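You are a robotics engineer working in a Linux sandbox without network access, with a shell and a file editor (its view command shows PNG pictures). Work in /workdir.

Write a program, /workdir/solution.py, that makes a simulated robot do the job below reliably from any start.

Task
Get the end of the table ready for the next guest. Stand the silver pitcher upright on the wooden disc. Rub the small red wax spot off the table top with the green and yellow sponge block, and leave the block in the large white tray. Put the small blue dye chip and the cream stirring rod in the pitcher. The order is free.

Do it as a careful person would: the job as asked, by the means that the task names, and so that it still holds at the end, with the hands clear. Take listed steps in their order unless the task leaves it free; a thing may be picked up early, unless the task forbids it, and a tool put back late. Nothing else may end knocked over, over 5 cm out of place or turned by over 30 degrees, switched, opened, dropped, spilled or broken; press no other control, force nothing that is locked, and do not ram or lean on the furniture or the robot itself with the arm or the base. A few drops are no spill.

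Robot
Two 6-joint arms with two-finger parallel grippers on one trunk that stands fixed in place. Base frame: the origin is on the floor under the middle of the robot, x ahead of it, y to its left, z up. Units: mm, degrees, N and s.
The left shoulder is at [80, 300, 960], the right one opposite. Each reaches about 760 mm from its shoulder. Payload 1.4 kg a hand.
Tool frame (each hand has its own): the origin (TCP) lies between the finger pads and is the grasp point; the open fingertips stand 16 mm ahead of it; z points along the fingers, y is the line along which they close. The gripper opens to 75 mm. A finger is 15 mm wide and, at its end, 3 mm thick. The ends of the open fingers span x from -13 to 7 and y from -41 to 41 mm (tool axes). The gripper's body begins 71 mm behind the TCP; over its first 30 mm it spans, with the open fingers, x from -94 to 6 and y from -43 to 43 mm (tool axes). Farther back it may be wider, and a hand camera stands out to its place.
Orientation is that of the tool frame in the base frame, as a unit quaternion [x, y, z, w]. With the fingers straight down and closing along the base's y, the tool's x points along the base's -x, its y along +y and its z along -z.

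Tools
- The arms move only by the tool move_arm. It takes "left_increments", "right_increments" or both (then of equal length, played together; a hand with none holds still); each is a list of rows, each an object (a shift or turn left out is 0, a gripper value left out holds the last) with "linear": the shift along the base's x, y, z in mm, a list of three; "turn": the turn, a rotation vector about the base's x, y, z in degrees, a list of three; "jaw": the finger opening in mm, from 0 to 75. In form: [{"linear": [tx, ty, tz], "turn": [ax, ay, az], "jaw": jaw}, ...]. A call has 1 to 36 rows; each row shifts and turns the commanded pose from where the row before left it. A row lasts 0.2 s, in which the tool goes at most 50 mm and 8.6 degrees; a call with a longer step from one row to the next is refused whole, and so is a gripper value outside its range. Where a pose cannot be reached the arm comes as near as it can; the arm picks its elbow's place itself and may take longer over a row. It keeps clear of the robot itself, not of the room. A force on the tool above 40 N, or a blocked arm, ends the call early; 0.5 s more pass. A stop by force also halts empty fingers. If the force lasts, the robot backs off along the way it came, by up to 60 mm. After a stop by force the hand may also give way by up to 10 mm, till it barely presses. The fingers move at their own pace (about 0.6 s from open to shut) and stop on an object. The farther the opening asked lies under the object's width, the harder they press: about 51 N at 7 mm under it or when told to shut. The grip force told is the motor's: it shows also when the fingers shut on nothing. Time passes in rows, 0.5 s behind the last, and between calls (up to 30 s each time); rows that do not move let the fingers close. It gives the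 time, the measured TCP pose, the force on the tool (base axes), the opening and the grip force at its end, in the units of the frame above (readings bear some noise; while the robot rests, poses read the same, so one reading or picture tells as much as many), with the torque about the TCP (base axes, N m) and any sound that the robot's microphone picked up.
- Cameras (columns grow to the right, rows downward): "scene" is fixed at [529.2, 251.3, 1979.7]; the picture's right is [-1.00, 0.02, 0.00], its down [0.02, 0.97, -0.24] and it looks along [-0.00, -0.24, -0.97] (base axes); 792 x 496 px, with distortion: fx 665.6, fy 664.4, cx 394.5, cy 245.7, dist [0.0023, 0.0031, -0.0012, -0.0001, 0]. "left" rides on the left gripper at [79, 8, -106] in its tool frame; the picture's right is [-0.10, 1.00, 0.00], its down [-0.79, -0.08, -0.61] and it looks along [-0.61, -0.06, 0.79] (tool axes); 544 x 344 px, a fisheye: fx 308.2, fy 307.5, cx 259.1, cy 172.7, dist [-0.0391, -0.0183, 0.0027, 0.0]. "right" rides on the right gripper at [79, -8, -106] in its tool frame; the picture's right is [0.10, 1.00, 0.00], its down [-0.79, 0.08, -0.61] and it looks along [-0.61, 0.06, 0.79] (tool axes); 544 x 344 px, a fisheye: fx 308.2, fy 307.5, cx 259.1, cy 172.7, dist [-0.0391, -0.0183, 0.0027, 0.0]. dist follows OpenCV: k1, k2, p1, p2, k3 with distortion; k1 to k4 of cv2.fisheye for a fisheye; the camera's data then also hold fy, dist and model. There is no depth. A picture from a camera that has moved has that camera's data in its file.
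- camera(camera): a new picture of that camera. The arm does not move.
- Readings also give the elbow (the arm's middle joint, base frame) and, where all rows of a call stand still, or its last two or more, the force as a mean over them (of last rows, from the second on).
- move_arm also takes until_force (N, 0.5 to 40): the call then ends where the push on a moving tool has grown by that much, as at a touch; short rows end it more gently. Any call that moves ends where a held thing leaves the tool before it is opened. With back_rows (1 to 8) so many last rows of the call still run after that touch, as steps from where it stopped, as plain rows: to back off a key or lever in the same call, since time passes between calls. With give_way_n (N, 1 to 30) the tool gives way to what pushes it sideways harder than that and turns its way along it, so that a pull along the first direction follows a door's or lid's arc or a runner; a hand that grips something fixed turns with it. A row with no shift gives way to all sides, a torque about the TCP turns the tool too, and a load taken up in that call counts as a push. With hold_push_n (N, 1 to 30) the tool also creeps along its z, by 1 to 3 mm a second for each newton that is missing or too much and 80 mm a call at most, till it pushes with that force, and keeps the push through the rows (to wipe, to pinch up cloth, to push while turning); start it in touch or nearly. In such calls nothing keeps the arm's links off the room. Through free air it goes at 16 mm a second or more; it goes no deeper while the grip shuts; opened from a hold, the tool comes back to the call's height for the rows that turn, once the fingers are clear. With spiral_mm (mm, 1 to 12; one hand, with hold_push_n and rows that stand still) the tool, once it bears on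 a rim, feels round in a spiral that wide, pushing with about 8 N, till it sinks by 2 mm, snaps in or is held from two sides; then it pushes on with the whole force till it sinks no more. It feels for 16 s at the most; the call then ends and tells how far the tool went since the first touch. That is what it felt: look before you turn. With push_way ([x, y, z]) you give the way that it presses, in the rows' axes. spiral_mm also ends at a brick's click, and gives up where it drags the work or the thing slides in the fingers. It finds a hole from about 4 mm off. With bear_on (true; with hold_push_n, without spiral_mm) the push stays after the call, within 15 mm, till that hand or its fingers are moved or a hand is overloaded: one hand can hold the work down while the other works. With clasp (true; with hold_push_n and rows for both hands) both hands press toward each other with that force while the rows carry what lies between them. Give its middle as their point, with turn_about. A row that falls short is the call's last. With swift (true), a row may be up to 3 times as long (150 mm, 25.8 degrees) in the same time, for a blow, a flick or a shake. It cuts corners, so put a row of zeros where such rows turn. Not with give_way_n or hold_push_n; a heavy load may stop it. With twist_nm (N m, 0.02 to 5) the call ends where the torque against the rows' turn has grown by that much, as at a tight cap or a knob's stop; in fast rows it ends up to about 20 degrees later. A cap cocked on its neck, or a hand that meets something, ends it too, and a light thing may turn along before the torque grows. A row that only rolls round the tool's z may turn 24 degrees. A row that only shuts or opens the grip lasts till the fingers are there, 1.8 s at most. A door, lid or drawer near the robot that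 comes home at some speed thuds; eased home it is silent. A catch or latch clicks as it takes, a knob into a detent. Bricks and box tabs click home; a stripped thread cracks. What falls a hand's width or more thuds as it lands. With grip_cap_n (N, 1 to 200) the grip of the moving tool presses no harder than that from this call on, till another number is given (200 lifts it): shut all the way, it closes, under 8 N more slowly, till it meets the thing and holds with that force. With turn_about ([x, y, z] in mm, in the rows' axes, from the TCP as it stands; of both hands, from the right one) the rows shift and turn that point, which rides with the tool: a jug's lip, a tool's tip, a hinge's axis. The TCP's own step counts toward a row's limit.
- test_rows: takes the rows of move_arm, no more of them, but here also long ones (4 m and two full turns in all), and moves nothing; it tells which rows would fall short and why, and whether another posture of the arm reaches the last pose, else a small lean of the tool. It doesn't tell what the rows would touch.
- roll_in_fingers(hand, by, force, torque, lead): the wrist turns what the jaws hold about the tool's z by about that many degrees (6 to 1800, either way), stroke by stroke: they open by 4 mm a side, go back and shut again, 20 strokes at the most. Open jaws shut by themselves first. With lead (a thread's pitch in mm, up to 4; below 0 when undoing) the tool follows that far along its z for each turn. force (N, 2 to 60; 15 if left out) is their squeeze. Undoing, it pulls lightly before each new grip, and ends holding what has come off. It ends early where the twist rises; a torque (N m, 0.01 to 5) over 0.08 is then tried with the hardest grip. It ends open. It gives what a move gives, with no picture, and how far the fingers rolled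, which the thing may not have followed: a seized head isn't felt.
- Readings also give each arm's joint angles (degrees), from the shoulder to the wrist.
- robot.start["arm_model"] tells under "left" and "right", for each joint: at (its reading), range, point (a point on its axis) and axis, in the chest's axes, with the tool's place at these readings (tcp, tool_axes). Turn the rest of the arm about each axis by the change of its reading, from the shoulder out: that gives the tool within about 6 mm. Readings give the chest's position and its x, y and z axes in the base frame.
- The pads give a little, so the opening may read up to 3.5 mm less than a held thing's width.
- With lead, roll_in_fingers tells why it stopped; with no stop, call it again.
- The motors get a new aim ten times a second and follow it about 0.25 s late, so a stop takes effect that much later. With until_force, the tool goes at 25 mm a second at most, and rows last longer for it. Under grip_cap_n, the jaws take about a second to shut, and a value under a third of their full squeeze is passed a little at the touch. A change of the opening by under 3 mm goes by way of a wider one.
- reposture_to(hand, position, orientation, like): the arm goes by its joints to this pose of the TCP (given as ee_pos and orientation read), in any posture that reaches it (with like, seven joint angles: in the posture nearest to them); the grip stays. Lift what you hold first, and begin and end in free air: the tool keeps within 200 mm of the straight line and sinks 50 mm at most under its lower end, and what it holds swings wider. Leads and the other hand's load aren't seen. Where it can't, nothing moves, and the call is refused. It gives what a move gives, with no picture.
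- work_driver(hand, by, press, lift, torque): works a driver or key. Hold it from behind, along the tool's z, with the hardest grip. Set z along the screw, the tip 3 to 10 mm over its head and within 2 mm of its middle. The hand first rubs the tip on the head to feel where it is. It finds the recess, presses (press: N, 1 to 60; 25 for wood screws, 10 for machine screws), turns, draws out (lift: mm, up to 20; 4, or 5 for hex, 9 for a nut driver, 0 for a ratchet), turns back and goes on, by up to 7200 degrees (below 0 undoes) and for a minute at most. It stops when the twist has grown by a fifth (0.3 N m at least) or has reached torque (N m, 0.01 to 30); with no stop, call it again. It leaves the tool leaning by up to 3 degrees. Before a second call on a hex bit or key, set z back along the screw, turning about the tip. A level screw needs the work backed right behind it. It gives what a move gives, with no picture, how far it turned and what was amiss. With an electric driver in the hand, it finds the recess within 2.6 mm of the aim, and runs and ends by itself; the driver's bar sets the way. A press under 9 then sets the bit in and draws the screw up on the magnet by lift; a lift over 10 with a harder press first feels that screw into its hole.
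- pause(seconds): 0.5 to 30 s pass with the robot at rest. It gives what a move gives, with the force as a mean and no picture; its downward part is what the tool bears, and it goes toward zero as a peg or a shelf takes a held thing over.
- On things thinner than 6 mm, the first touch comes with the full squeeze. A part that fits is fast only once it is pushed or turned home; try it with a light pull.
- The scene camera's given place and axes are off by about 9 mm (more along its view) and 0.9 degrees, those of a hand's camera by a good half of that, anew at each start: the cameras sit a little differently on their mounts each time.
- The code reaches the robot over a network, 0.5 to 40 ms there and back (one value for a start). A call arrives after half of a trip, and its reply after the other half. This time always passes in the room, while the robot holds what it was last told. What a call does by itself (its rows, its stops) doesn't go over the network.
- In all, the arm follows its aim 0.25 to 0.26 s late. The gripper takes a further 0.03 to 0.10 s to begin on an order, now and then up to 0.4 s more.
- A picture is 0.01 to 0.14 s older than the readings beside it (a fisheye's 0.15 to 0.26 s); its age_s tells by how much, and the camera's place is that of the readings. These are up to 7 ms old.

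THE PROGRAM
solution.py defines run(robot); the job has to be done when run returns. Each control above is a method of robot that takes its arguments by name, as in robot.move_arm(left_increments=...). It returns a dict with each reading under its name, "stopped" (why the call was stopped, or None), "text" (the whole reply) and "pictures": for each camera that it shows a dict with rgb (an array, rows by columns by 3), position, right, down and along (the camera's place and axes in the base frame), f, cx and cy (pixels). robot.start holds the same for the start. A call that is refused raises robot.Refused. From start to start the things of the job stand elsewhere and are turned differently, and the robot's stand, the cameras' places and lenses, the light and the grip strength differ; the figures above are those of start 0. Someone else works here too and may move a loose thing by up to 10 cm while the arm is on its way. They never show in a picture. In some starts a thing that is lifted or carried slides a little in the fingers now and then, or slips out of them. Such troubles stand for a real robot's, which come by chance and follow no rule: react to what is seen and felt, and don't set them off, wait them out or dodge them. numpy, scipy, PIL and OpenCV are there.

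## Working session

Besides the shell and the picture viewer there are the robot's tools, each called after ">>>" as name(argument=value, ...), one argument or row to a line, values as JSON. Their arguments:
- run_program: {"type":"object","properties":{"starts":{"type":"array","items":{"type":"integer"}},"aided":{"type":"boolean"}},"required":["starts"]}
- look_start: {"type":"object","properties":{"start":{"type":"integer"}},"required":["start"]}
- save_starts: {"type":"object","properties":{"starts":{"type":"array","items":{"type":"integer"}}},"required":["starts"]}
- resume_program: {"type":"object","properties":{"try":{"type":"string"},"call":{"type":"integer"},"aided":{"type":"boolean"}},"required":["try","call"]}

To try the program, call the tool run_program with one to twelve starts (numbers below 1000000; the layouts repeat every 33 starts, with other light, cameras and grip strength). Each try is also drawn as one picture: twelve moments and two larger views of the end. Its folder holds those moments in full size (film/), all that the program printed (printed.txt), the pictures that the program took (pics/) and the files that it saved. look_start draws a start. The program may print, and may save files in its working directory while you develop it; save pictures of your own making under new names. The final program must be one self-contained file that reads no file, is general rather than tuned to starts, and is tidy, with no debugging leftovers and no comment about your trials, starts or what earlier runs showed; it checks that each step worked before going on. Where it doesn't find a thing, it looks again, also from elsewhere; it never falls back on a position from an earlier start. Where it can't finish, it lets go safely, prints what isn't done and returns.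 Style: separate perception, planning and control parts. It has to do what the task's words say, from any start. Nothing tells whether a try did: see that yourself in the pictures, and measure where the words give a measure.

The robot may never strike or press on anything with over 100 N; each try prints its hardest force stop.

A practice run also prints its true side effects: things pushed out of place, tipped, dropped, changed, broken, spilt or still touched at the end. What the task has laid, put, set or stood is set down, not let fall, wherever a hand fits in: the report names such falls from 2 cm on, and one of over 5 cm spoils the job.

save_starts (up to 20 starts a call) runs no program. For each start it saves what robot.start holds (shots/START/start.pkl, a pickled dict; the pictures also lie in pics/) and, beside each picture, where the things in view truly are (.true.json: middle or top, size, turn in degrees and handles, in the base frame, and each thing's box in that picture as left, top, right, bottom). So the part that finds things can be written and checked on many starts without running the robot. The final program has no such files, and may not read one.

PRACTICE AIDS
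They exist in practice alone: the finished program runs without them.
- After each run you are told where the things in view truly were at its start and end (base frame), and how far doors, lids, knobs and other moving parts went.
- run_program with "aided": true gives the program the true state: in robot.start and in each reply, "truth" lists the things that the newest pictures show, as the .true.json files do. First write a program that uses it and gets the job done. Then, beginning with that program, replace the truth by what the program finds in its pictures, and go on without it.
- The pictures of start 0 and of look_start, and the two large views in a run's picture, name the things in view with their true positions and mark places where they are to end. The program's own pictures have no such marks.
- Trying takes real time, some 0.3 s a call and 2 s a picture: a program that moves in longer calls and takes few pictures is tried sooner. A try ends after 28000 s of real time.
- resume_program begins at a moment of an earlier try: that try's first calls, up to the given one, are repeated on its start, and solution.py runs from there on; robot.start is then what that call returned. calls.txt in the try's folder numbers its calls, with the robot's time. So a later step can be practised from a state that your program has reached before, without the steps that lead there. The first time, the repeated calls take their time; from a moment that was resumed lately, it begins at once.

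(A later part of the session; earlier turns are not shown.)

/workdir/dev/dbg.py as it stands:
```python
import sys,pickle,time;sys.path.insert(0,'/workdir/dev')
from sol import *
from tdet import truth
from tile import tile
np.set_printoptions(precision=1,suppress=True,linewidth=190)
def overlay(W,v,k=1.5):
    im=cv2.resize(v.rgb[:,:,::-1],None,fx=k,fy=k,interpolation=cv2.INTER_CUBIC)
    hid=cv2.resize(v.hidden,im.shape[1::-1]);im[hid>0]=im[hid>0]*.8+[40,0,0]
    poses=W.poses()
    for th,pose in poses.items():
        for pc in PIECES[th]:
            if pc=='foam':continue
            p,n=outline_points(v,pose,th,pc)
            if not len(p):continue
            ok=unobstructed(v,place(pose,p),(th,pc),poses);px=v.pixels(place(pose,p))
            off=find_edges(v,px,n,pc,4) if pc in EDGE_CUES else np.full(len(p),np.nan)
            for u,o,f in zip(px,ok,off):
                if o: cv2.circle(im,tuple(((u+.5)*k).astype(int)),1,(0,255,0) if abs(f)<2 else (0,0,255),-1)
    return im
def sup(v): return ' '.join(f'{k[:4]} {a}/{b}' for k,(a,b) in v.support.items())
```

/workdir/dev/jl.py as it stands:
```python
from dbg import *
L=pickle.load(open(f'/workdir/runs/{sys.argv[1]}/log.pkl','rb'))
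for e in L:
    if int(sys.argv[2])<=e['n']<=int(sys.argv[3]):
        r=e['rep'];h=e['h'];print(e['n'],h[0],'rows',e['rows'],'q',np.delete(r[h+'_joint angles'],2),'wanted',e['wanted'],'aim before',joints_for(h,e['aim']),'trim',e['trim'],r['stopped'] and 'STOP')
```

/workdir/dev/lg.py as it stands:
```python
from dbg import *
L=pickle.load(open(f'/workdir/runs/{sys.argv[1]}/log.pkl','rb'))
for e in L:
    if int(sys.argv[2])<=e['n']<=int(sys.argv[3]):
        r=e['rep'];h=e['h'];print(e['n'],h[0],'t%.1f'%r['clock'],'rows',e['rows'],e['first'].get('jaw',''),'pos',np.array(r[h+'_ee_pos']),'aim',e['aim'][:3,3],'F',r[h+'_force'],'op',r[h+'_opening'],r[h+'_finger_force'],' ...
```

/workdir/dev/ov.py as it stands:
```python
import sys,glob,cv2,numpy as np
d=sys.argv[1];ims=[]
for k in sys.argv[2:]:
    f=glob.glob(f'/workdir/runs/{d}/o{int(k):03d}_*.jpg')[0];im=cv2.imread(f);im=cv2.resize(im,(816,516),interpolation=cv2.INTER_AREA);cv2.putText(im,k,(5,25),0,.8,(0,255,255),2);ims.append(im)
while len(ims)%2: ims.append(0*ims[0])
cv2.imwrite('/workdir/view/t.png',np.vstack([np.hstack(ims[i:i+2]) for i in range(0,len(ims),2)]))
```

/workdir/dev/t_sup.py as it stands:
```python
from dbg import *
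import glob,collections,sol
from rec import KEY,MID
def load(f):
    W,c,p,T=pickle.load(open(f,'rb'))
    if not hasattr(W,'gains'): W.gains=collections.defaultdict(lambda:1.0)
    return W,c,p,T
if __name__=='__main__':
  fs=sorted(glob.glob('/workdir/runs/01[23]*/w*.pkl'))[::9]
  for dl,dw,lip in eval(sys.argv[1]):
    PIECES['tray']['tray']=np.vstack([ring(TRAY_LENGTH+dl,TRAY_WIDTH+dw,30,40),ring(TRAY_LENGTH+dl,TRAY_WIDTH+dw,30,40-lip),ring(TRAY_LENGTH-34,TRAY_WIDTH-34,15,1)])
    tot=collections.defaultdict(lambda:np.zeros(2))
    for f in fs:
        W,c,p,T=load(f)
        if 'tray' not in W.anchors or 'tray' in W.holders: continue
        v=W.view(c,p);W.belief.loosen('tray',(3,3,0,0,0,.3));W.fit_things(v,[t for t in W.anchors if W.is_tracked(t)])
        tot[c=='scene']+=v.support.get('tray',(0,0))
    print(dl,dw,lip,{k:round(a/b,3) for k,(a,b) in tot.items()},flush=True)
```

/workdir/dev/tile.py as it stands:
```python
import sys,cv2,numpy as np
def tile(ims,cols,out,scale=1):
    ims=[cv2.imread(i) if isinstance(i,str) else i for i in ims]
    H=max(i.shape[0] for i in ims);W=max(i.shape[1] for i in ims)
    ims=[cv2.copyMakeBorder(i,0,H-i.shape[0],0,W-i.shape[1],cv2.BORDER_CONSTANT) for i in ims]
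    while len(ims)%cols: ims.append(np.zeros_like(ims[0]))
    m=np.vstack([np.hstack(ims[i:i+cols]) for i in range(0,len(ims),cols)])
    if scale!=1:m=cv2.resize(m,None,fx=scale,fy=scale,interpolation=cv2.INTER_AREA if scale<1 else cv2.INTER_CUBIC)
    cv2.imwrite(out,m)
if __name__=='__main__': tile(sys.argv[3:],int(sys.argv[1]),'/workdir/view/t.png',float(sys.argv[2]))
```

```bash
cd /workdir/dev && grep -v "NOTE None" ../runs/020_start24511/full.txt | sed -n 1,62p | cut -c1-230
```

```text
  2 #7 t10 left tabl 16/34 tray 1/9 disc 0/3 spon 17/26 rod 15/44 | pit(-11,20,-0) dis(-9,21,-0) tra(-11,20,0) chi(-10,21,0) rod(-11,21,0) spo(-10,19,-0)
  3 #11 t14 left tabl 23/37 tray 3/13 disc 1/3 spon 17/23 rod 17/45 | pit(-10,20,-0) dis(-8,21,-0) tra(-10,20,0) chi(-9,21,0) rod(-10,21,0) spo(-9,19,-0)
  4 #16 t25 right tabl 57/67 tray 41/41 pitc 14/22 disc 24/27 spon 23/23 chip 11/11 rod 20/22 | pit(-9,17,-0) dis(-7,17,-0) tra(-9,17,0) chi(-7,18,0) rod(-8,19,0) spo(-8,17,-0)
  5 #18 t28 right tabl 52/63 tray 23/30 pitc 24/27 disc 10/10 spon 20/20 chip 27/27 rod 49/49 | pit(-9,15,-0) dis(-7,16,-0) tra(-10,16,0) chi(-8,18,0) rod(-9,18,0) spo(-9,16,-0)
  6 #20 t32 scene tabl 149/149 tray 90/90 pitc 54/61 disc 38/38 spon 36/36 chip 22/22 rod 47/50 | pit(-9,16,-0) dis(-7,17,-0) tra(-10,16,0) chi(-8,18,0) rod(-9,18,0) spo(-9,16,-0)
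STEP #22 t38 sponge>wax>table 0.4 r/20
  7 #25 t45 right tabl 35/56 tray 22/25 pitc 9/10 disc 9/9 spon 42/42 chip 18/18 rod 24/27 | pit(-15,10,-0) dis(-11,10,-0) tra(-16,10,0) chi(-12,14,0) rod(-12,14,0) spo(-16,12,-0)
  8 #26 t45 scene tabl 144/144 tray 89/89 pitc 53/60 disc 38/38 spon 22/22 chip 22/22 rod 47/50 | pit(-16,10,-0) dis(-11,10,-0) tra(-17,10,0) chi(-12,13,0) rod(-12,14,0) spo(-16,12,-0)
  9 #28 t48 right tabl 33/57 tray 18/22 pitc 5/5 disc 7/7 spon 51/51 chip 18/18 rod 10/12 | pit(-16,10,-0) dis(-11,10,-0) tra(-17,10,0) chi(-12,13,0) rod(-12,14,0) spo(-17,12,-0)
  10 #29 t48 scene tabl 139/140 tray 89/89 pitc 52/60 disc 38/38 spon 11/11 chip 22/22 rod 47/50 | pit(-16,10,-0) dis(-11,10,-0) tra(-17,10,0) chi(-12,13,0) rod(-12,14,0) spo(-16,12,-0)
     grip err [-0.1  0.   0.4] 0.3 force [-0.3 -0.5  2.4]
  11 #35 t64 right tabl 28/29 tray 18/28 pitc 6/6 disc 20/20 chip 31/31 rod 10/10 spon 1/42 | pit(-17,11,-0) dis(-13,11,-0) tra(-17,10,0) chi(-13,13,0) rod(-14,14,0) spo(-16,9,5)tilt 0/None
     held sponge 35.0 7.3 [0. 0. 0. 0. 0. 0.]
  12 #36 t64 scene tabl 141/141 tray 89/89 pitc 53/60 disc 38/38 chip 22/22 rod 47/50 | pit(-17,11,-0) dis(-12,10,-0) tra(-17,10,0) chi(-13,13,0) rod(-14,14,0) spo(-16,9,5)tilt 0/None
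     held sponge 35.0 7.3 [0. 0. 0. 0. 0. 0.]
  13 #44 t85 right tabl 30/41 tray 17/26 pitc 11/11 chip 40/40 rod 32/38 spon 1/42 | pit(-17,11,-0) dis(-13,11,-0) tra(-18,10,0) chi(-13,13,0) rod(-14,14,0) spo(-18,10,6)tilt 0/None
     held sponge 35.1 8.2 [0. 0. 0. 0. 0. 0.]
  14 #45 t85 scene tabl 140/140 tray 89/89 pitc 54/60 disc 38/38 chip 22/22 rod 47/50 | pit(-17,11,-0) dis(-13,11,-0) tra(-18,10,0) chi(-13,13,0) rod(-14,14,0) spo(-18,10,7)tilt 0/None
     held sponge 35.1 8.2 [0. 0. 0. 0. 0. 0.]
  15 #58 t107 scene tabl 154/154 tray 89/89 pitc 53/60 disc 38/38 chip 22/22 rod 47/50 spon 36/36 | pit(-18,10,-0) dis(-13,10,-0) tra(-18,10,0) chi(-13,13,0) rod(-14,14,0) spo(-17,11,-0)
   after: pit(-18,10,-0) dis(-13,10,-0) tra(-18,10,0) chi(-13,13,0) rod(-14,14,0) spo(-17,11,-0) inside set() wax 0 
STEP #60 t113 pitcher>table 0.3 r/48+10
  16 #63 t140 right tabl 7/7 tray 15/32 pitc 52/66 disc 3/3 | pit(-17,10,-0) dis(-13,10,-0) tra(-18,10,0) chi(-13,13,0) rod(-14,14,0) spo(-16,12,-0) jar(-17,9,0)
  17 #64 t140 scene tabl 132/132 tray 75/75 pitc 46/52 disc 38/38 chip 22/22 rod 48/50 spon 36/36 | pit(-17,10,-0) dis(-13,10,-0) tra(-18,10,0) chi(-13,13,0) rod(-14,14,0) spo(-16,12,-0) jar(-17,9,0)
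  18 #66 t143 right tray 7/31 pitc 66/92 | pit(-16,10,-0) dis(-13,10,-0) tra(-17,10,0) chi(-13,13,0) rod(-14,14,0) spo(-16,12,-0) jar(-16,9,0)
  19 #67 t143 scene tabl 130/130 tray 74/74 pitc 44/49 disc 38/38 chip 22/22 rod 48/50 spon 36/36 | pit(-17,10,-0) dis(-13,10,-0) tra(-17,10,0) chi(-13,13,0) rod(-14,13,0) spo(-16,12,-0) jar(-16,9,0)
     grip err [ 1.3 -0.6 -1. ] 0.3 force [-7.2 -1.7 -3.4]
  20 #73 t154 right tray 0/13 pitc 77/90 | pit(-19,10,-5)tilt 9/11 dis(-13,10,-0) tra(-17,10,0) chi(-13,13,0) rod(-14,13,0) spo(-16,12,-0) jar(-16,10,0)
     held pitcher 5.8 56.5 [-3.1 -2.2 -1.   0.9  0.6 -2.1]
  21 #75 t160 right tabl 20/31 tray 49/53 rod 27/37 spon 5/6 pitc 75/89 | pit(-16,9,-1)tilt 2/3 dis(-12,11,-0) tra(-17,11,0) chi(-13,13,0) rod(-14,14,0) spo(-16,12,-0) jar(-16,11,-0)
     held pitcher 5.8 57.7 [-3.7 -2.7 -1.1  0.9  1.  -2.1]
  22 #76 t160 scene tabl 132/134 tray 93/93 disc 38/38 chip 22/22 rod 48/50 spon 36/36 pitc 43/52 | pit(-14,11,-1)tilt 2/3 dis(-12,11,-0) tra(-17,11,0) chi(-13,13,0) rod(-14,13,0) spo(-15,12,-0) jar(-16,11,-0)
     held pitcher 5.8 57.7 [-4.2 -5.  -1.2  0.9  0.7 -1.5]
  23 #84 t176 scene tabl 147/149 tray 93/93 disc 38/38 chip 22/22 rod 47/50 spon 36/36 pitc 42/61 | pit(-16,11,-0) dis(-13,10,-0) tra(-17,10,0) chi(-13,13,0) rod(-14,13,0) spo(-16,11,-0)
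   after: pit(-16,11,-0) dis(-13,10,-0) tra(-17,10,0) chi(-13,13,0) rod(-14,13,0) spo(-16,11,-0) inside set() wax 0 
STEP #86 t181 chip>pitcher 0.2 l/12
  24 #89 t194 left tabl 19/32 tray 4/10 chip 0/21 rod 56/79 spon 0/9 | pit(-11,9,-0) dis(-6,5,-0) tra(-14,5,0) chi(-7,10,0) rod(-6,11,0) spo(-11,9,-0)
  25 #90 t194 scene tabl 133/134 tray 93/93 disc 38/38 rod 4/4 spon 36/36 pitc 41/61 | pit(-11,9,-0) dis(-6,5,-0) tra(-14,5,0) chi(-7,10,0) rod(-7,11,0) spo(-11,9,-0)
   NOTICED chip (['chip'], False) look 25 pit(-11,9,-0) dis(-6,5,-0) tra(-14,5,0) chi(0,-1,0) rod(-6,11,0) spo(-10,9,-0)
With the chip: the chip has been moved.
   RECOVER #90 the chip has been moved
   !! stirring rod moved [397. 207. 907.] -> [387. 205. 907.] before look 26
  26 #96 t208 scene tabl 146/149 tray 93/93 disc 38/38 chip 0/22 rod 9/50 spon 36/36 pitc 41/61 | pit(-11,9,-0) dis(-6,5,-0) tra(-14,5,0) chi(0,-1,0) rod(4,13,0) spo(-10,9,0)
   after: pit(-11,9,-0) dis(-6,5,-0) tra(-14,5,0) chi(-7,10,0) rod(-7,11,-0) spo(-10,9,0) inside set() wax 0 
STEP #98 t214 chip>pitcher 0.2 l/12
   !! dye chip moved [461. 190. 906.] -> [516. 116. 906.] before look 27
  27 #101 t226 left tabl 25/27 tray 6/13 spon 0/8 chip 0/36 rod 65/88 | pit(-11,9,-0) dis(-6,5,-0) tra(-14,4,0) chi(-61,84,0) rod(-7,11,0) spo(-10,9,0)
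  28 #102 t226 scene tabl 130/131 tray 93/93 disc 38/38 spon 36/36 pitc 41/61 rod 4/5 | pit(-11,9,-0) dis(-6,5,-0) tra(-14,4,0) chi(-61,84,0) rod(-7,11,0) spo(-10,9,0)
   NOTICED chip (['chip'], False) look 28 pit(-11,9,-0) dis(-6,5,-0) tra(-14,4,0) chi(-7,8,0) rod(-7,11,0) spo(-10,9,0)
With the chip: the chip has been moved.
   RECOVER #102 the chip has been moved
  29 #108 t240 scene tabl 148/149 tray 93/93 disc 38/38 spon 36/36 pitc 41/61 rod 47/51 chip 22/22 | pit(-11,9,-0) dis(-6,5,-0) tra(-14,4,0) chi(-7,8,0) rod(-7,11,0) spo(-10,9,0)
   after: pit(-11,9,-0) dis(-6,5,-0) tra(-14,4,0) chi(-7,8,0) rod(-7,11,0) spo(-10,9,0) inside set() wax 0 
STEP #110 t246 chip>pitcher 0.3 l/22
  30 #113 t259 left tabl 21/29 tray 12/21 disc 19/19 spon 28/28 rod 68/71 chip 27/28 | pit(-9,7,-0) dis(-3,1,-0) tra(-12,1,0) chi(-4,4,0) rod(-4,9,-0) spo(-7,7,0)
  31 #114 t259 scene tabl 134/136 tray 93/93 disc 38/38 spon 26/27 pitc 43/61 rod 29/33 | pit(-9,7,-0) dis(-3,1,-0) tra(-12,1,0) chi(-4,4,0) rod(-4,9,-0) spo(-7,6,0)
  32 #117 t264 left tabl 24/27 tray 9/20 disc 14/15 spon 31/31 rod 62/68 chip 19/19 | pit(-8,7,-0) dis(-2,1,-0) tra(-12,1,0) chi(-3,4,0) rod(-3,8,-0) spo(-6,6,0)
  33 #118 t264 scene tabl 133/135 tray 93/93 disc 38/38 spon 24/25 pitc 42/61 rod 28/31 | pit(-9,7,-0) dis(-2,1,-0) tra(-12,1,0) chi(-3,4,0) rod(-3,8,-0) spo(-6,5,0)
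     grip err [ 19.5  29.5 -12.2] 4.5 force [-8.   0.5 12.4]
With the chip: the grip missed.
   RECOVER #135 the grip missed
  34 #141 t317 scene tabl 147/149 tray 93/93 disc 38/38 spon 36/36 pitc 41/61 rod 46/51 chip 22/22 | pit(-8,7,-0) dis(-2,1,-0) tra(-12,0,0) chi(-4,4,0) rod(-3,8,-0) spo(-6,5,0)
```

View /workdir/runs/020_start24511/film.png

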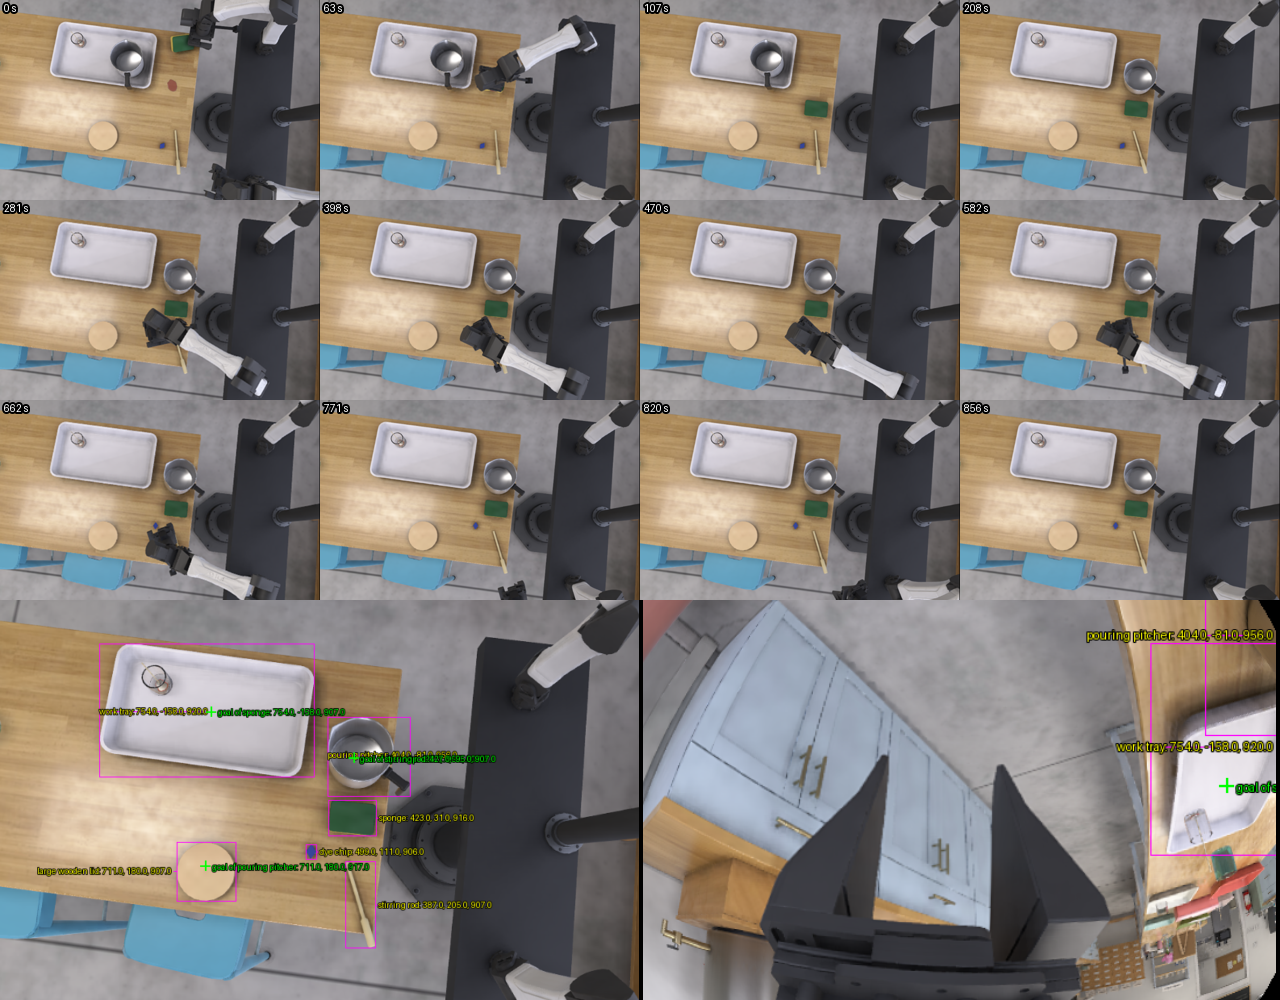

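```bash
cd /workdir/dev && python3 ov.py 020_start24511 2 3 24 30; python3 - <<'EOF'
from t_sup import *
for k in (2,3,4,24,25,30,32,34):
    W,c,p,T=load(f'/workdir/runs/020_start24511/w{k:03d}.pkl')
    print(k,c,*[f"{g}{W.belief.get(('left',g))}" for g in('joints','base','mount','wobble')],'scene',W.belief.get('scene'))
print('right',*[f"{g}{W.belief.get(('right',g))}" for g in('joints','base','mount','wobble')])
EOF
python3 lg.py 020_start24511 1 12 | cut -c1-200;  python3 lg.py 020_start24511 119 135 | cut -c1-200
```

```text
2 left joints[-0. -0.  0.  0. -0.  0.] base[-0. -0. -0.  0. -0.  0.] mount[ 1.4 -0.1 -2.9  0.   0.   0.1] wobble[-0. -0. -0. -0. -0. -0.] scene [-0.2  1.9 19.8 -0.8  0.1  0.1]
3 left joints[-0.  -0.7 -1.9 -0.8 -0.8  2.6] base[-0.   0.2  0.2 -0.  -0.   0. ] mount[ 1.4 -0.1 -3.  -0.   0.   0. ] wobble[-0.   0.  -0.1  0.  -0.  -0. ] scene [-0.4 -0.3 20.1 -0.7  0.2  0. ]
4 right joints[-0.  -1.2 -1.6 -0.9 -0.7  2.5] base[-0.1  0.2  0.1 -0.  -0.   0. ] mount[ 1.4 -0.1 -3.  -0.   0.   0. ] wobble[-0.  0. -0. -0. -0.  0.] scene [-1.5 -0.1 20.1 -0.7  0.2  0.1]
24 left joints[ 0.2 -2.2 -1.3 -0.2 -1.   2.3] base[-2.7 -3.6  0.3 -0.  -0.  -0. ] mount[ 1.2 -0.1 -3.  -0.   0.1  0.1] wobble[-0. -0. -0. -0. -0.  0.] scene [  3.3 -13.2  23.1  -1.    0.3   0.5]
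25 scene joints[ 0.1 -2.6 -1.5  1.5 -0.8  2.4] base[-8.9 -2.6 -0.1  0.1 -0.1 -0. ] mount[ 0.7 -1.  -2.6 -0.4  0.4  0.3] wobble[ 3.   2.8  1.4 -0.5  0.1  0. ] scene [ -2.3 -16.5  23.7  -1.    0.3   1.1]
30 left joints[ 0.  -2.2 -1.6  1.1 -0.7  2.2] base[-9.4 -2.3 -0.2  0.  -0.1 -0. ] mount[ 0.8 -1.2 -2.5 -0.6  0.3  0.3] wobble[ 0.  0.  0. -0. -0.  0.] scene [ -1.2 -17.4  24.5  -1.    0.3   1.1]
32 left joints[-0.2 -1.  -1.6 -0.3 -1.   1.1] base[-12.3   0.4  -0.8  -0.   -0.2   0.1] mount[ 1.6 -2.  -2.4 -1.  -0.   0.1] wobble[ 1.1  0.9  1.2  0.1 -0.2  0.2] scene [ -2.8 -20.6  25.1  -1.1   0.2   1.4]
34 scene joints[-0.2 -0.8 -1.6 -0.6 -0.9  1. ] base[-13.    1.   -0.8  -0.   -0.1   0. ] mount[ 1.7 -2.  -2.4 -1.  -0.1  0. ] wobble[ 0.  0.  0.  0. -0.  0.] scene [ -2.8 -21.1  25.4  -1.1   0.2   1.4]
right joints[-0.6 -0.7  0.6  2.8 -1.2  3.6] base[ 3.9  4.  -0.9 -0.2 -0.2 -0.2] mount[ 1.7  0.3 -3.9 -0.1 -0.  -0. ] wobble[-0.2  0.   0.  -0.  -0.  -0. ]
1 l t1.3 rows 14  pos [248.7 313.3 879.9] aim [248.7 313.4 879.9] F [-0.6, 0.2, 0.1] op 75.2 0.1 lean 40.9 
2 r t4.6 rows 13  pos [ 298.5 -447.4 1098.1] aim [ 309.  -297.1  889. ] F [0.3, 0.0, -2.0] op 74.8 0.0 lean 24.7 
4 l t8.6 rows 36  pos [247.1 308.7 872.5] aim [ 301.   450.2 1099.4] F [2.2, 2.6, 0.7] op 75.2 0.1 lean 41.1 
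5 l t9.3 rows 4  pos [247.1 308.7 872.5] aim [249.4 324.3 894.2] F [1.9, 2.7, 0.9] op 75.2 0.0 lean 41.1 
6 l t10.0 rows 13  pos [249.1 304.6 875.9] aim [246.5 317.3 882.8] F [-1.9, 1.8, -1.9] op 75.2 0.0 lean 40.0 
8 l t12.9 rows 36  pos [249.5 312.7 868.8] aim [ 316.8   90.3 1086. ] F [1.3, -2.1, 1.8] op 75.2 0.1 lean 41.2 
9 l t13.6 rows 9  pos [249.2 312.9 868.3] aim [258.4 260.7 911.7] F [1.2, -1.8, 2.8] op 75.2 0.0 lean 41.1 
10 l t14.5 rows 14  pos [256.8 300.5 876.5] aim [247.1 293.9 877.8] F [-2.6, 2.1, -0.8] op 75.2 0.1 lean 39.0 
12 l t17.6 rows 36  pos [249.5 329.6 861.2] aim [ 353.1   24.3 1054.5] F [1.3, -2.3, 0.3] op 75.2 0.1 lean 42.4 
119 l t267.9 rows 8  pos [479.2 141.  914.7] aim [488.3  94.9 941. ] F [2.9, -2.1, 6.9] op 50.5 0.3 lean 28.0 
120 l t270.1 rows 8  pos [481.  139.3 917.2] aim [471.4 117.7 916.7] F [-8.0, 2.7, 2.6] op 50.3 0.0 lean 22.9 
121 l t272.2 rows 8  pos [479.7 141.4 914.3] aim [496.7  97.6 923.9] F [0.8, -3.6, 8.5] op 50.4 0.0 lean 26.8 
122 l t274.5 rows 9  pos [481.3 139.6 917. ] aim [472.5 121.1 910. ] F [-7.5, 2.6, 3.6] op 50.1 0.0 lean 22.7 
123 l t276.6 rows 8  pos [479.8 141.6 914. ] aim [497.8 100.3 922.2] F [2.1, -3.4, 9.1] op 50.2 0.6 lean 26.1 
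124 l t278.8 rows 8  pos [480.9 139.9 916.5] aim [474.1 123.3 909.8] F [-7.4, 2.5, 4.1] op 49.8 0.0 lean 22.4 
125 l t280.7 rows 7  pos [479.9 141.9 913.5] aim [498.4 102.2 921.6] F [1.3, -3.8, 9.3] op 50.4 0.2 lean 25.5 
126 l t282.8 rows 8  pos [481.4 140.4 916.3] aim [474.4 124.1 909.2] F [-7.5, 0.9, 2.8] op 50.0 0.0 lean 21.8 
127 l t284.7 rows 7  pos [479.8 142.2 913.1] aim [498.9 103.6 921.3] F [1.7, -3.5, 10.4] op 50.0 0.1 lean 25.3 
128 l t287.1 rows 9  pos [482.  140.5 915.4] aim [474.2 124.4 908.6] F [-9.0, 1.1, 10.6] op 50.0 0.1 lean 21.2 
129 l t289.2 rows 8  pos [480.3 142.7 913.2] aim [506.  106.1 900.1] F [3.0, -5.8, 9.9] op 50.0 0.1 lean 24.4 
130 l t291.5 rows 9  pos [481.9 141.  915.4] aim [475.6 126.1 908.2] F [-6.5, -0.7, 12.8] op 49.9 0.0 lean 21.5 
131 l t293.7 rows 8  pos [480.3 143.5 913. ] aim [506.2 107.5 900.1] F [0.6, -4.4, 9.0] op 49.9 0.1 lean 24.7 
132 l t296.0 rows 9  pos [481.8 141.7 915.3] aim [476.5 127.7 908.4] F [-10.8, 1.3, 11.4] op 50.0 0.0 lean 21.2 
133 l t298.1 rows 8  pos [480.1 143.7 912.9] aim [506.8 108.8 900. ] F [2.0, -5.7, 10.5] op 49.8 0.1 lean 24.6 
134 l t300.4 rows 9  pos [481.6 142.1 915.3] aim [476.5 129.  908.4] F [-8.0, 0.5, 12.4] op 50.3 0.1 lean 21.0 
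135 l t304.8 rows 9  pos [481.4 147.6 912.9] aim [507.4 109.4 900. ] F [-1.7, -2.8, 8.2] op 0.2 21.9 lean 25.4 
```

View /workdir/view/t.png

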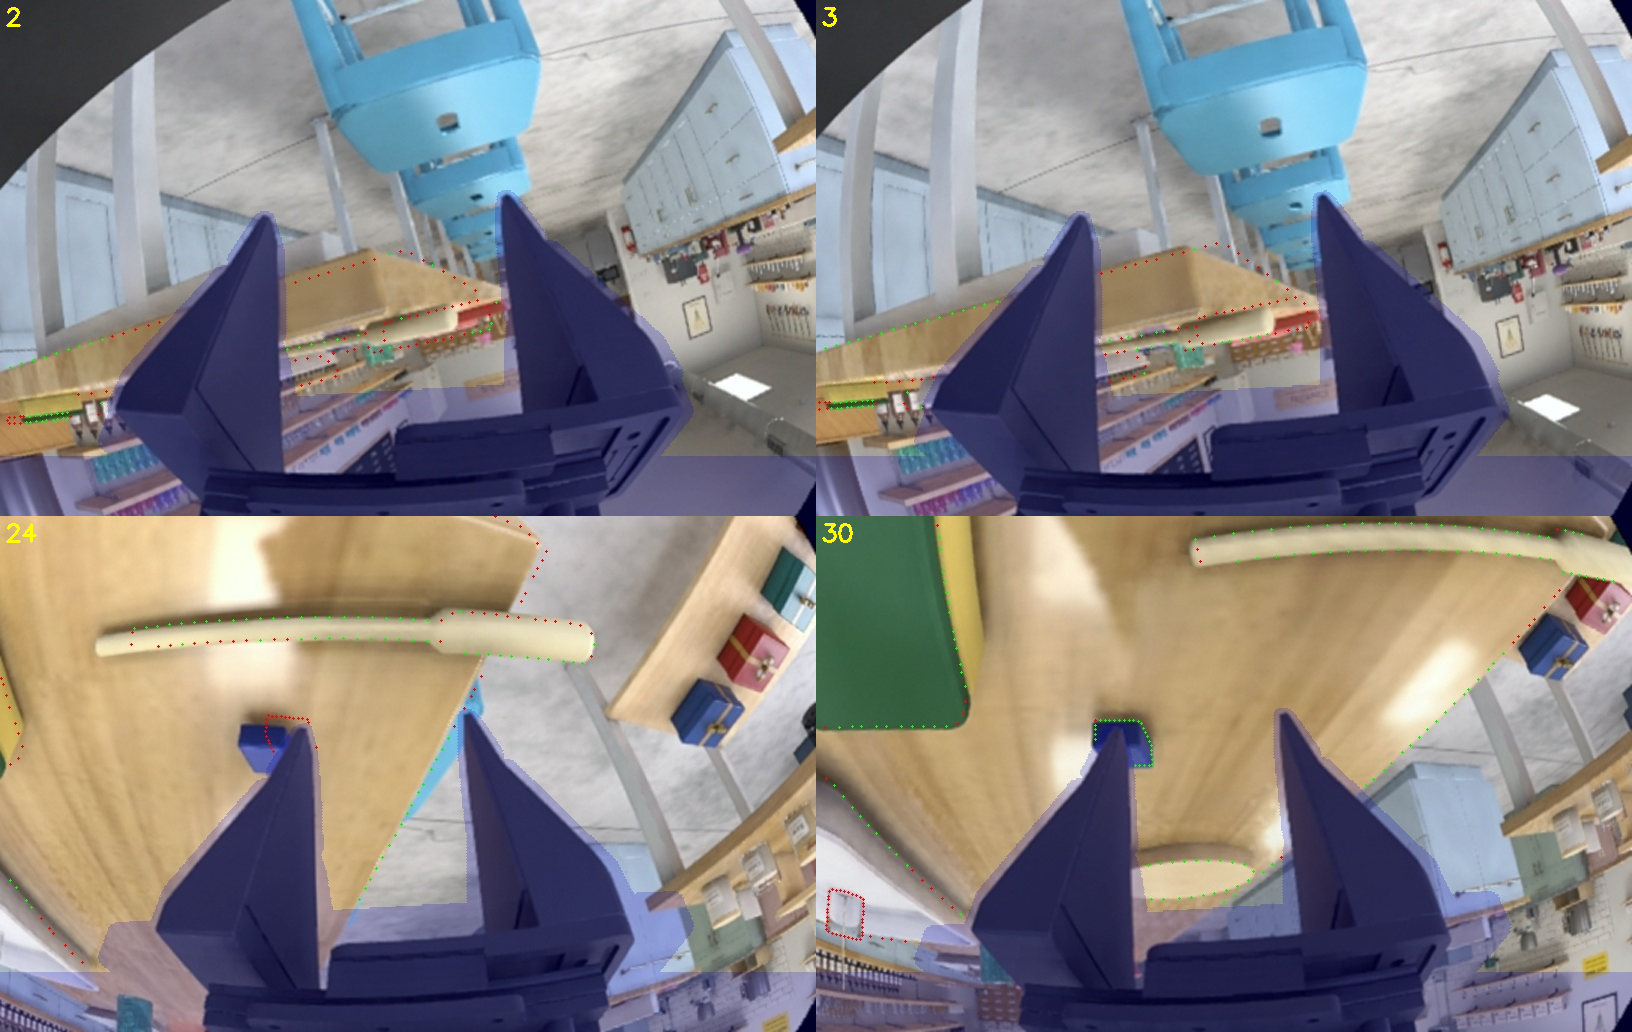

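```bash
cd /workdir/dev && python3 jl.py 020_start24511 1 21 | cut -c1-200; python3 jl.py 020_start24511 86 121 | cut -c1-200; python3 - <<'EOF'
from dbg import *
L=pickle.load(open('/workdir/runs/020_start24511/log.pkl','rb'))
print(L[0]['first']);print(L[0]['rep']['text'])
for s in list(range(33)):
    st=pickle.load(open(f'/workdir/shots/{s}/start.pkl','rb'))
    if abs(st['left_ee_pos'][0]-308)>8 or abs(st['right_ee_pos'][0]-308)>8: print(s,st['left_ee_pos'],st['left_joint angles'],st['right_ee_pos'],st['right_joint angles'])
EOF
```

```text
1 l rows 14 q [  0.5 -51.4 163.2  27.3  91.  -16. ] wanted [-32.   -5.2  82.2  78.   90.    0. ] aim before [  0.4 -51.4 163.3  27.2  90.9 -16.1] trim [0. 0. 0. 0. 0. 0.] None
2 r rows 13 q [-31.5  -5.6  83.   78.   90.5   0.5] wanted [-32.   -5.2  82.2  78.   90.    0. ] aim before [ -0.1   7.2 117.9  53.8  88.7  -0.4] trim [0. 0. 0. 0. 0. 0.] None
4 l rows 36 q [  2.4 -52.  165.2  25.6  91.6 -16. ] wanted [  0.5 -51.4 163.2  27.3  91.  -16. ] aim before [-32.2  -4.6  81.7  78.4  89.7   0.3] trim [-2.   2.  -2.   2.  -0.4  2. ] None
5 l rows 4 q [  2.4 -52.  165.2  25.6  91.6 -16. ] wanted [  0.5 -51.4 163.2  27.3  91.  -16. ] aim before [ -4.3 -47.7 157.9  31.5  89.7 -14.1] trim [-2.   2.  -2.   2.  -0.4  2. ] None
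6 l rows 13 q [  3.4 -49.9 163.6  26.3  91.2 -15.9] wanted [40.4  9.2 68.6 82.2 90.  -0. ] aim before [ -1.5 -49.4 161.2  29.3  90.6 -14. ] trim [-2.   2.  -2.   2.  -0.4  2. ] None
8 l rows 36 q [ -0.1 -50.8 165.9  23.7  89.7 -17.8] wanted [  3.4 -49.9 163.6  26.3  91.2 -15.9] aim before [38.6 11.8 66.1 84.5 89.3  2.3] trim [ 2.   2.  -2.   2.  -0.9  2. ] None
9 l rows 9 q [ -0.1 -50.6 165.9  23.6  89.7 -17.8] wanted [  3.4 -49.9 163.6  26.3  91.2 -15.9] aim before [ 16.3 -39.4 149.9  35.3  94.4  -7.1] trim [ 2.   2.  -2.   2.  -0.9  2. ] None
10 l rows 14 q [  2.6 -45.3 161.7  24.5  89.5 -14.3] wanted [36.4 16.  69.5 69.6 88.3 31.4] aim before [  5.4 -47.9 161.6  28.3  90.3 -13.9] trim [ 2.   2.  -2.   2.  -0.9  2. ] None
12 l rows 36 q [-10.1 -50.8 168.2  20.9  82.1 -25.5] wanted [  2.6 -45.3 161.7  24.5  89.5 -14.3] aim before [38.6 18.5 67.  72.  87.1 33.7] trim [ 2.   2.  -2.   2.  -1.4  2. ] None
13 l rows 14 q [-10.1 -50.8 168.2  20.9  82.1 -25.5] wanted [  2.6 -45.3 161.7  24.5  89.5 -14.3] aim before [ 21.5 -28.4 141.8  34.6  94.3   5.8] trim [ 2.   2.  -2.   2.  -1.4  2. ] None
14 l rows 12 q [-34.7  -6.   89.7  69.1  91.3  -4.6] wanted [-32.   -5.2  82.2  78.   90.    0. ] aim before [  4.6 -43.3 159.7  26.5  88.1 -12.3] trim [ 2.   2.  -2.   2.  -1.4  2. ] None
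15 r rows 15 q [40.7  9.8 67.4 82.9 89.5 -0.3] wanted [40.8  9.2 68.6 82.2 90.  -0. ] aim before [-32.2  -5.8  81.7  78.4  90.3   0.3] trim [-0.2  0.2 -0.3 -0.  -0.2 -0.2] None
17 r rows 8 q [36.4 15.9 70.5 69.2 88.2 31.1] wanted [36.8 16.  69.5 69.6 88.3 31.4] aim before [40.7 10.  67.8 82.5 89.5 -0.5] trim [-0.2 -0.1  0.2 -0.3  0.  -0.1] None
19 r rows 16 q [-32.2  -5.   81.8  78.1  90.4  -0.2] wanted [-32.   -5.2  82.2  78.   90.    0. ] aim before [36.4 16.5 70.2 68.9 88.  31.6] trim [-0.  -0.1 -0.2 -0.1  0.   0. ] None
21 l rows 7 q [-37.4  -5.7  95.4  60.3  91.4  -9.1] wanted [-34.7  -6.   89.7  69.1  91.3  -4.6] aim before [-30.2  -2.6  79.7  80.4  89.    2.3] trim [ 2.   2.  -2.   2.  -1.9  2. ] None
86 l rows 4 q [-35.1  -5.2  88.6  69.8  90.2  -4.4] wanted [-32.   -5.2  82.2  78.   90.    0. ] aim before [-33.1  -3.3  87.   71.4  88.5  -2.4] trim [ 2.  2. -2.  2. -2.  2.] None
87 l rows 9 q [-37.4  -5.3  94.3  61.4  90.6  -8.3] wanted [-35.1  -5.2  88.6  69.8  90.2  -4.4] aim before [-29.8  -2.8  79.7  80.4  87.7   2.3] trim [ 2.  2. -2.  2. -2.  2.] None
88 l rows 13 q [ 13.6  22.6  84.   67.2 102.2  31.5] wanted [14.2 26.3 73.  73.9 98.3 34.3] aim before [-33.1  -3.2  86.6  71.8  88.2  -2.4] trim [ 2.  2. -2.  2. -2.  2.] None
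91 l rows 7 q [ 13.2  21.3  92.2  61.  106.   28.6] wanted [ 13.6  22.6  84.   67.2 102.2  31.5] aim before [16.4 28.9 70.5 76.3 96.6 36.6] trim [ 2.  2. -2.  2. -2.  2.] None
92 l rows 8 q [ 13.   16.8  98.7  54.8 107.7  25.6] wanted [ 13.2  21.3  92.2  61.  106.   28.6] aim before [ 15.6  24.6  82.   69.2 100.2  33.5] trim [ 2.  2. -2.  2. -2.  2.] None
93 l rows 11 q [ 13.2  12.5 100.4  56.9 111.4  22.9] wanted [ 14.1  15.3  90.4  64.9 107.9  26.7] aim before [ 15.2  23.3  90.2  63.  104.   30.6] trim [ 2.  2. -2.  2. -2.  2.] None
94 l rows 8 q [ 12.4   9.7 108.2  48.6 113.3  18.7] wanted [ 13.2  12.5 100.4  56.9 111.4  22.9] aim before [ 16.2  16.7  87.9  67.3 106.2  29. ] trim [ 2.  2. -2.  2. -2.  2.] None
95 l rows 12 q [-34.6  -6.1  88.7  69.5  90.7  -4.3] wanted [-32.   -5.2  82.2  78.   90.    0. ] aim before [ 15.2  14.5  98.4  58.9 109.4  24.9] trim [ 2.  2. -2.  2. -2.  2.] None
97 l rows 8 q [-37.2  -6.2  94.5  60.9  90.8  -8.1] wanted [-34.6  -6.1  88.7  69.5  90.7  -4.3] aim before [-30.2  -3.8  79.7  80.4  87.7   1.7] trim [ 2.  2. -2.  2. -2.  2.] None
98 l rows 4 q [-34.9  -5.3  88.7  69.8  90.5  -4.4] wanted [-32.   -5.2  82.2  78.   90.    0. ] aim before [-32.6  -4.1  86.7  71.5  88.7  -2.3] trim [ 2.  2. -2.  2. -2.  2.] None
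99 l rows 9 q [-37.5  -5.4  94.3  61.4  90.7  -8.6] wanted [-34.9  -5.3  88.7  69.8  90.5  -4.4] aim before [-29.8  -2.6  79.7  80.4  87.7   2.3] trim [ 2.  2. -2.  2. -2.  2.] None
100 l rows 14 q [ 13.9  26.6  79.5  66.9 101.8  30.2] wanted [14.3 30.2 68.1 73.8 97.7 32.5] aim before [-32.9  -3.3  86.7  71.8  88.5  -2.4] trim [ 2.  2. -2.  2. -2.  2.] None
103 l rows 7 q [ 13.6  24.1  88.7  59.5 104.9  27.7] wanted [ 13.9  26.6  79.5  66.9 101.8  30.2] aim before [16.5 32.7 65.6 76.2 96.1 34.8] trim [ 2.  2. -2.  2. -2.  2.] None
104 l rows 8 q [ 13.4  19.6  95.4  52.9 106.2  24.7] wanted [ 13.6  24.1  88.7  59.5 104.9  27.7] aim before [15.9 28.6 77.5 68.9 99.8 32.2] trim [ 2.  2. -2.  2. -2.  2.] None
105 l rows 11 q [ 14.4  13.9  99.6  54.2 110.1  23.2] wanted [ 15.3  16.9  89.3  62.3 106.6  26.6] aim before [ 15.6  26.1  86.7  61.5 102.9  29.7] trim [ 2.  2. -2.  2. -2.  2.] None
106 l rows 8 q [ 14.   10.8 107.3  46.2 111.6  19.5] wanted [ 14.4  13.9  99.6  54.2 110.1  23.2] aim before [ 17.5  18.3  86.8  64.6 105.   28.9] trim [ 2.  2. -2.  2. -2.  2.] None
107 l rows 12 q [-34.8  -6.   89.   69.7  90.7  -4.4] wanted [-32.   -5.2  82.2  78.   90.    0. ] aim before [ 16.4  15.9  97.6  56.2 108.1  25.2] trim [ 2.  2. -2.  2. -2.  2.] None
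109 l rows 7 q [-37.4  -5.9  94.9  61.   90.8  -8.4] wanted [-34.8  -6.   89.   69.7  90.7  -4.4] aim before [-30.2  -2.6  79.7  79.9  87.7   1.7] trim [ 2.  2. -2.  2. -2.  2.] None
110 l rows 4 q [-35.5  -5.6  89.   69.6  90.3  -4.7] wanted [-32.   -5.2  82.2  78.   90.    0. ] aim before [-32.8  -4.   87.   71.7  88.7  -2.4] trim [ 2.  2. -2.  2. -2.  2.] None
111 l rows 9 q [-38.3  -5.7  95.3  60.6  90.3  -9. ] wanted [-35.5  -5.6  89.   69.6  90.3  -4.7] aim before [-29.8  -2.6  79.7  80.4  87.7   2.3] trim [ 2.  2. -2.  2. -2.  2.] None
112 l rows 17 q [ 25.5  34.4  68.9  64.1 110.4  40.4] wanted [ 25.3  40.8  51.9  73.3 106.5  42.1] aim before [-33.5  -3.6  87.   71.6  88.3  -2.7] trim [ 2.  2. -2.  2. -2.  2.] None
115 l rows 8 q [ 25.5  30.4  80.5  55.1 113.1  38.7] wanted [ 25.5  34.4  68.9  64.1 110.4  40.4] aim before [ 27.4  43.4  49.4  75.7 104.8  44.3] trim [ 1.9  2.  -2.   2.  -2.   2. ] None
116 l rows 4 q [ 25.3  37.3  67.5  63.3 111.   41.2] wanted [ 25.2  43.1  51.2  72.  106.8  43.3] aim before [ 27.4  36.4  66.9  66.1 108.4  42.4] trim [ 1.9  2.  -2.   2.  -2.   2. ] None
119 l rows 8 q [ 25.8  32.5  78.   53.3 113.1  39.9] wanted [ 25.3  37.3  67.5  63.3 111.   41.2] aim before [ 26.9  45.7  48.7  74.4 104.5  45.6] trim [ 1.9  2.  -2.   2.  -2.   2. ] None
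120 l rows 8 q [ 24.8  38.7  66.6  64.  110.3  40.9] wanted [ 24.3  45.7  50.5  70.8 106.4  43.3] aim before [ 27.2  39.3  65.5  65.3 109.   43.2] trim [ 1.9  2.  -2.   2.  -2.   2. ] None
121 l rows 8 q [ 25.3  32.8  77.5  53.6 111.7  39.4] wanted [ 24.8  38.7  66.6  64.  110.3  40.9] aim before [ 26.   48.3  48.   73.2 104.   45.6] trim [ 1.7  2.  -2.   2.  -2.   2. ] None
{'linear': [1.1256209132170056, -0.027479148105157947, 19.572584284970276], 'turn': [-0.004558494395826459, -0.6284467689654306, 0.06414956538293001]}
clock: 1.3
left_ee_pos: [248.7, 313.3, 879.9]
left_orientation: [0.131, 0.928, 0.056, 0.345]
left_force: [-0.6, 0.2, 0.1]
left_wrist_torque: [0.01, 0.0, 0.04]
left_opening: 75.2
left_finger_force: 0.1
left_joint angles: [0.5, -51.4, 0.0, 163.2, 27.3, 91.0, -16.0]
left_elbow: [-126.7, 306.1, 1125.4]
left hand out of reach, approached as far as the arm can: row 1 (row 1: the arm would meet the robot's body; short by 19.0 mm and 1.0 degrees)
right_ee_pos: [309.0, -297.0, 889.1]
right_orientation: [-0.004, 1.0, 0.011, 0.01]
right_force: [0.3, 0.1, 1.2]
right_wrist_torque: [0.11, -0.21, -0.04]
right_opening: 74.8
right_finger_force: 0.0
right_joint angles: [-0.1, 7.2, 0.0, 117.8, 53.8, 88.7, -0.5]
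right_elbow: [113.9, -298.1, 1221.3]
left joints allow a turn about the tool's z of: [70.0, 0.0]
chest position: [0.2, 0.0, 959.9]
chest axes: [[1.0, 0.0, 0.0], [0.0, 1.0, 0.0], [0.0, 0.0, 1.0]]
2 [378.2, 408.8, 895.7] [-16.7, 25.3, 0.0, 92.8, 61.6, 90.2, -16.4] [380.7, -409.2, 890.3] [-16.5, 25.9, 0.0, 93.2, 60.3, 90.4, -16.4]
3 [380.2, 407.0, 886.4] [-16.4, 25.8, 0.0, 94.1, 59.5, 89.7, -17.1] [377.2, -407.6, 885.0] [-16.5, 26.0, 0.0, 94.4, 59.8, 90.3, -16.1]
4 [397.8, 299.5, 884.6] [0.3, 26.8, 0.0, 93.2, 59.8, 90.4, -0.3] [292.6, -378.5, 884.4] [-15.5, 7.3, 0.0, 119.1, 53.3, 90.7, -15.6]
5 [378.5, 408.6, 887.3] [-16.5, 25.8, 0.0, 94.1, 59.9, 90.3, -17.0] [375.4, -406.3, 885.1] [-16.5, 26.0, 0.0, 94.5, 60.2, 89.9, -17.0]
6 [393.0, 299.9, 889.7] [0.3, 26.6, 0.0, 92.5, 61.9, 90.5, -0.3] [293.5, -376.1, 884.2] [-15.4, 7.3, 0.0, 119.1, 53.4, 89.8, -16.0]
8 [306.0, 302.5, 1033.5] [-0.3, 4.8, 0.0, 87.4, 87.6, 90.3, -0.4] [236.3, -462.8, 1034.6] [-36.2, 1.4, 0.0, 90.8, 87.7, 90.4, -35.9]
9 [305.3, 300.1, 1033.4] [0.2, 4.8, 0.0, 87.4, 87.7, 90.3, -0.2] [236.8, -462.2, 1034.4] [-36.2, 1.4, 0.0, 90.8, 87.7, 90.2, -35.8]
11 [306.6, 299.8, 1031.9] [-0.2, 4.8, 0.0, 87.7, 87.2, 89.5, -0.3] [242.4, -466.5, 1033.7] [-36.2, 1.4, 0.0, 90.7, 86.0, 90.3, -36.0]
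13 [397.5, 297.5, 885.3] [0.3, 26.7, 0.0, 93.2, 60.0, 89.6, -0.3] [292.6, -378.1, 884.5] [-15.5, 7.3, 0.0, 119.0, 53.4, 90.3, -16.0]
14 [306.0, 299.4, 1033.5] [0.3, 4.7, 0.0, 87.4, 87.6, 90.2, -0.3] [238.5, -461.9, 1034.5] [-36.2, 1.3, 0.0, 90.7, 87.4, 89.7, -36.0]
15 [306.0, 300.2, 1032.8] [0.3, 4.9, 0.0, 87.4, 87.6, 90.5, -0.2] [237.1, -462.7, 1034.3] [-36.2, 1.4, 0.0, 90.8, 87.5, 90.3, -35.9]
16 [306.8, 298.9, 1033.0] [0.1, 4.9, 0.0, 87.4, 87.5, 89.8, -0.3] [237.7, -461.1, 1033.7] [-36.2, 1.5, 0.0, 90.8, 87.7, 89.7, -35.9]
17 [378.9, 409.2, 885.5] [-16.5, 26.0, 0.0, 94.1, 59.6, 90.4, -17.0] [378.4, -408.6, 884.7] [-16.6, 26.1, 0.0, 94.3, 59.5, 90.1, -17.0]
18 [397.4, 301.3, 884.8] [-0.2, 26.7, 0.0, 93.4, 59.8, 90.0, -0.3] [292.3, -377.1, 883.9] [-15.5, 7.4, 0.0, 119.1, 53.5, 90.0, -16.0]
20 [397.2, 302.9, 885.6] [-0.3, 26.7, 0.0, 93.1, 60.1, 90.3, -0.3] [292.5, -377.3, 884.5] [-15.5, 7.3, 0.0, 119.1, 53.5, 90.0, -16.2]
22 [398.7, 303.0, 856.7] [-0.4, 29.1, 0.0, 96.5, 54.3, 90.2, -0.3] [309.7, -300.6, 886.9] [-0.2, 7.6, 0.0, 117.9, 53.4, 89.9, 0.2]
23 [305.7, 301.2, 1033.5] [0.1, 4.8, 0.0, 87.4, 87.7, 90.4, -0.2] [236.7, -463.2, 1034.5] [-36.2, 1.3, 0.0, 90.8, 87.6, 90.5, -35.9]
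24 [307.1, 300.7, 1032.9] [0.1, 4.8, 0.0, 87.4, 87.4, 90.3, -0.3] [237.1, -462.8, 1034.3] [-36.2, 1.4, 0.0, 90.8, 87.5, 90.3, -35.8]
25 [248.8, 313.5, 880.2] [0.5, -51.3, 0.0, 163.2, 27.3, 91.0, -16.0] [306.5, -297.7, 886.2] [0.1, 7.7, 0.0, 118.2, 53.8, 89.3, -0.4]
26 [397.1, 299.3, 884.7] [0.4, 26.8, 0.0, 93.2, 60.0, 90.5, -0.2] [306.9, -302.2, 884.9] [-0.3, 7.9, 0.0, 118.3, 53.5, 90.3, -0.3]
28 [307.5, 301.6, 1033.2] [-0.3, 4.8, 0.0, 87.4, 87.3, 90.0, -0.3] [238.1, -461.8, 1034.7] [-36.2, 1.3, 0.0, 90.7, 87.5, 89.9, -36.0]
29 [378.6, 407.4, 885.7] [-16.6, 26.0, 0.0, 94.1, 59.8, 89.7, -17.1] [377.4, -408.5, 885.3] [-16.6, 26.0, 0.0, 94.4, 59.7, 90.4, -16.4]
30 [397.7, 297.0, 885.1] [0.3, 26.7, 0.0, 93.2, 59.8, 89.6, -0.3] [292.8, -378.7, 884.3] [-15.5, 7.3, 0.0, 119.1, 53.4, 90.4, -15.9]
31 [305.7, 302.2, 1033.4] [-0.3, 4.8, 0.0, 87.4, 87.7, 90.3, -0.3] [238.3, -461.0, 1034.0] [-36.2, 1.4, 0.0, 90.8, 87.6, 89.6, -36.0]
32 [380.9, 407.4, 887.6] [-16.5, 25.7, 0.0, 94.0, 59.6, 89.6, -16.9] [379.6, -406.1, 885.2] [-16.5, 26.0, 0.0, 94.2, 59.5, 89.3, -17.0]
```

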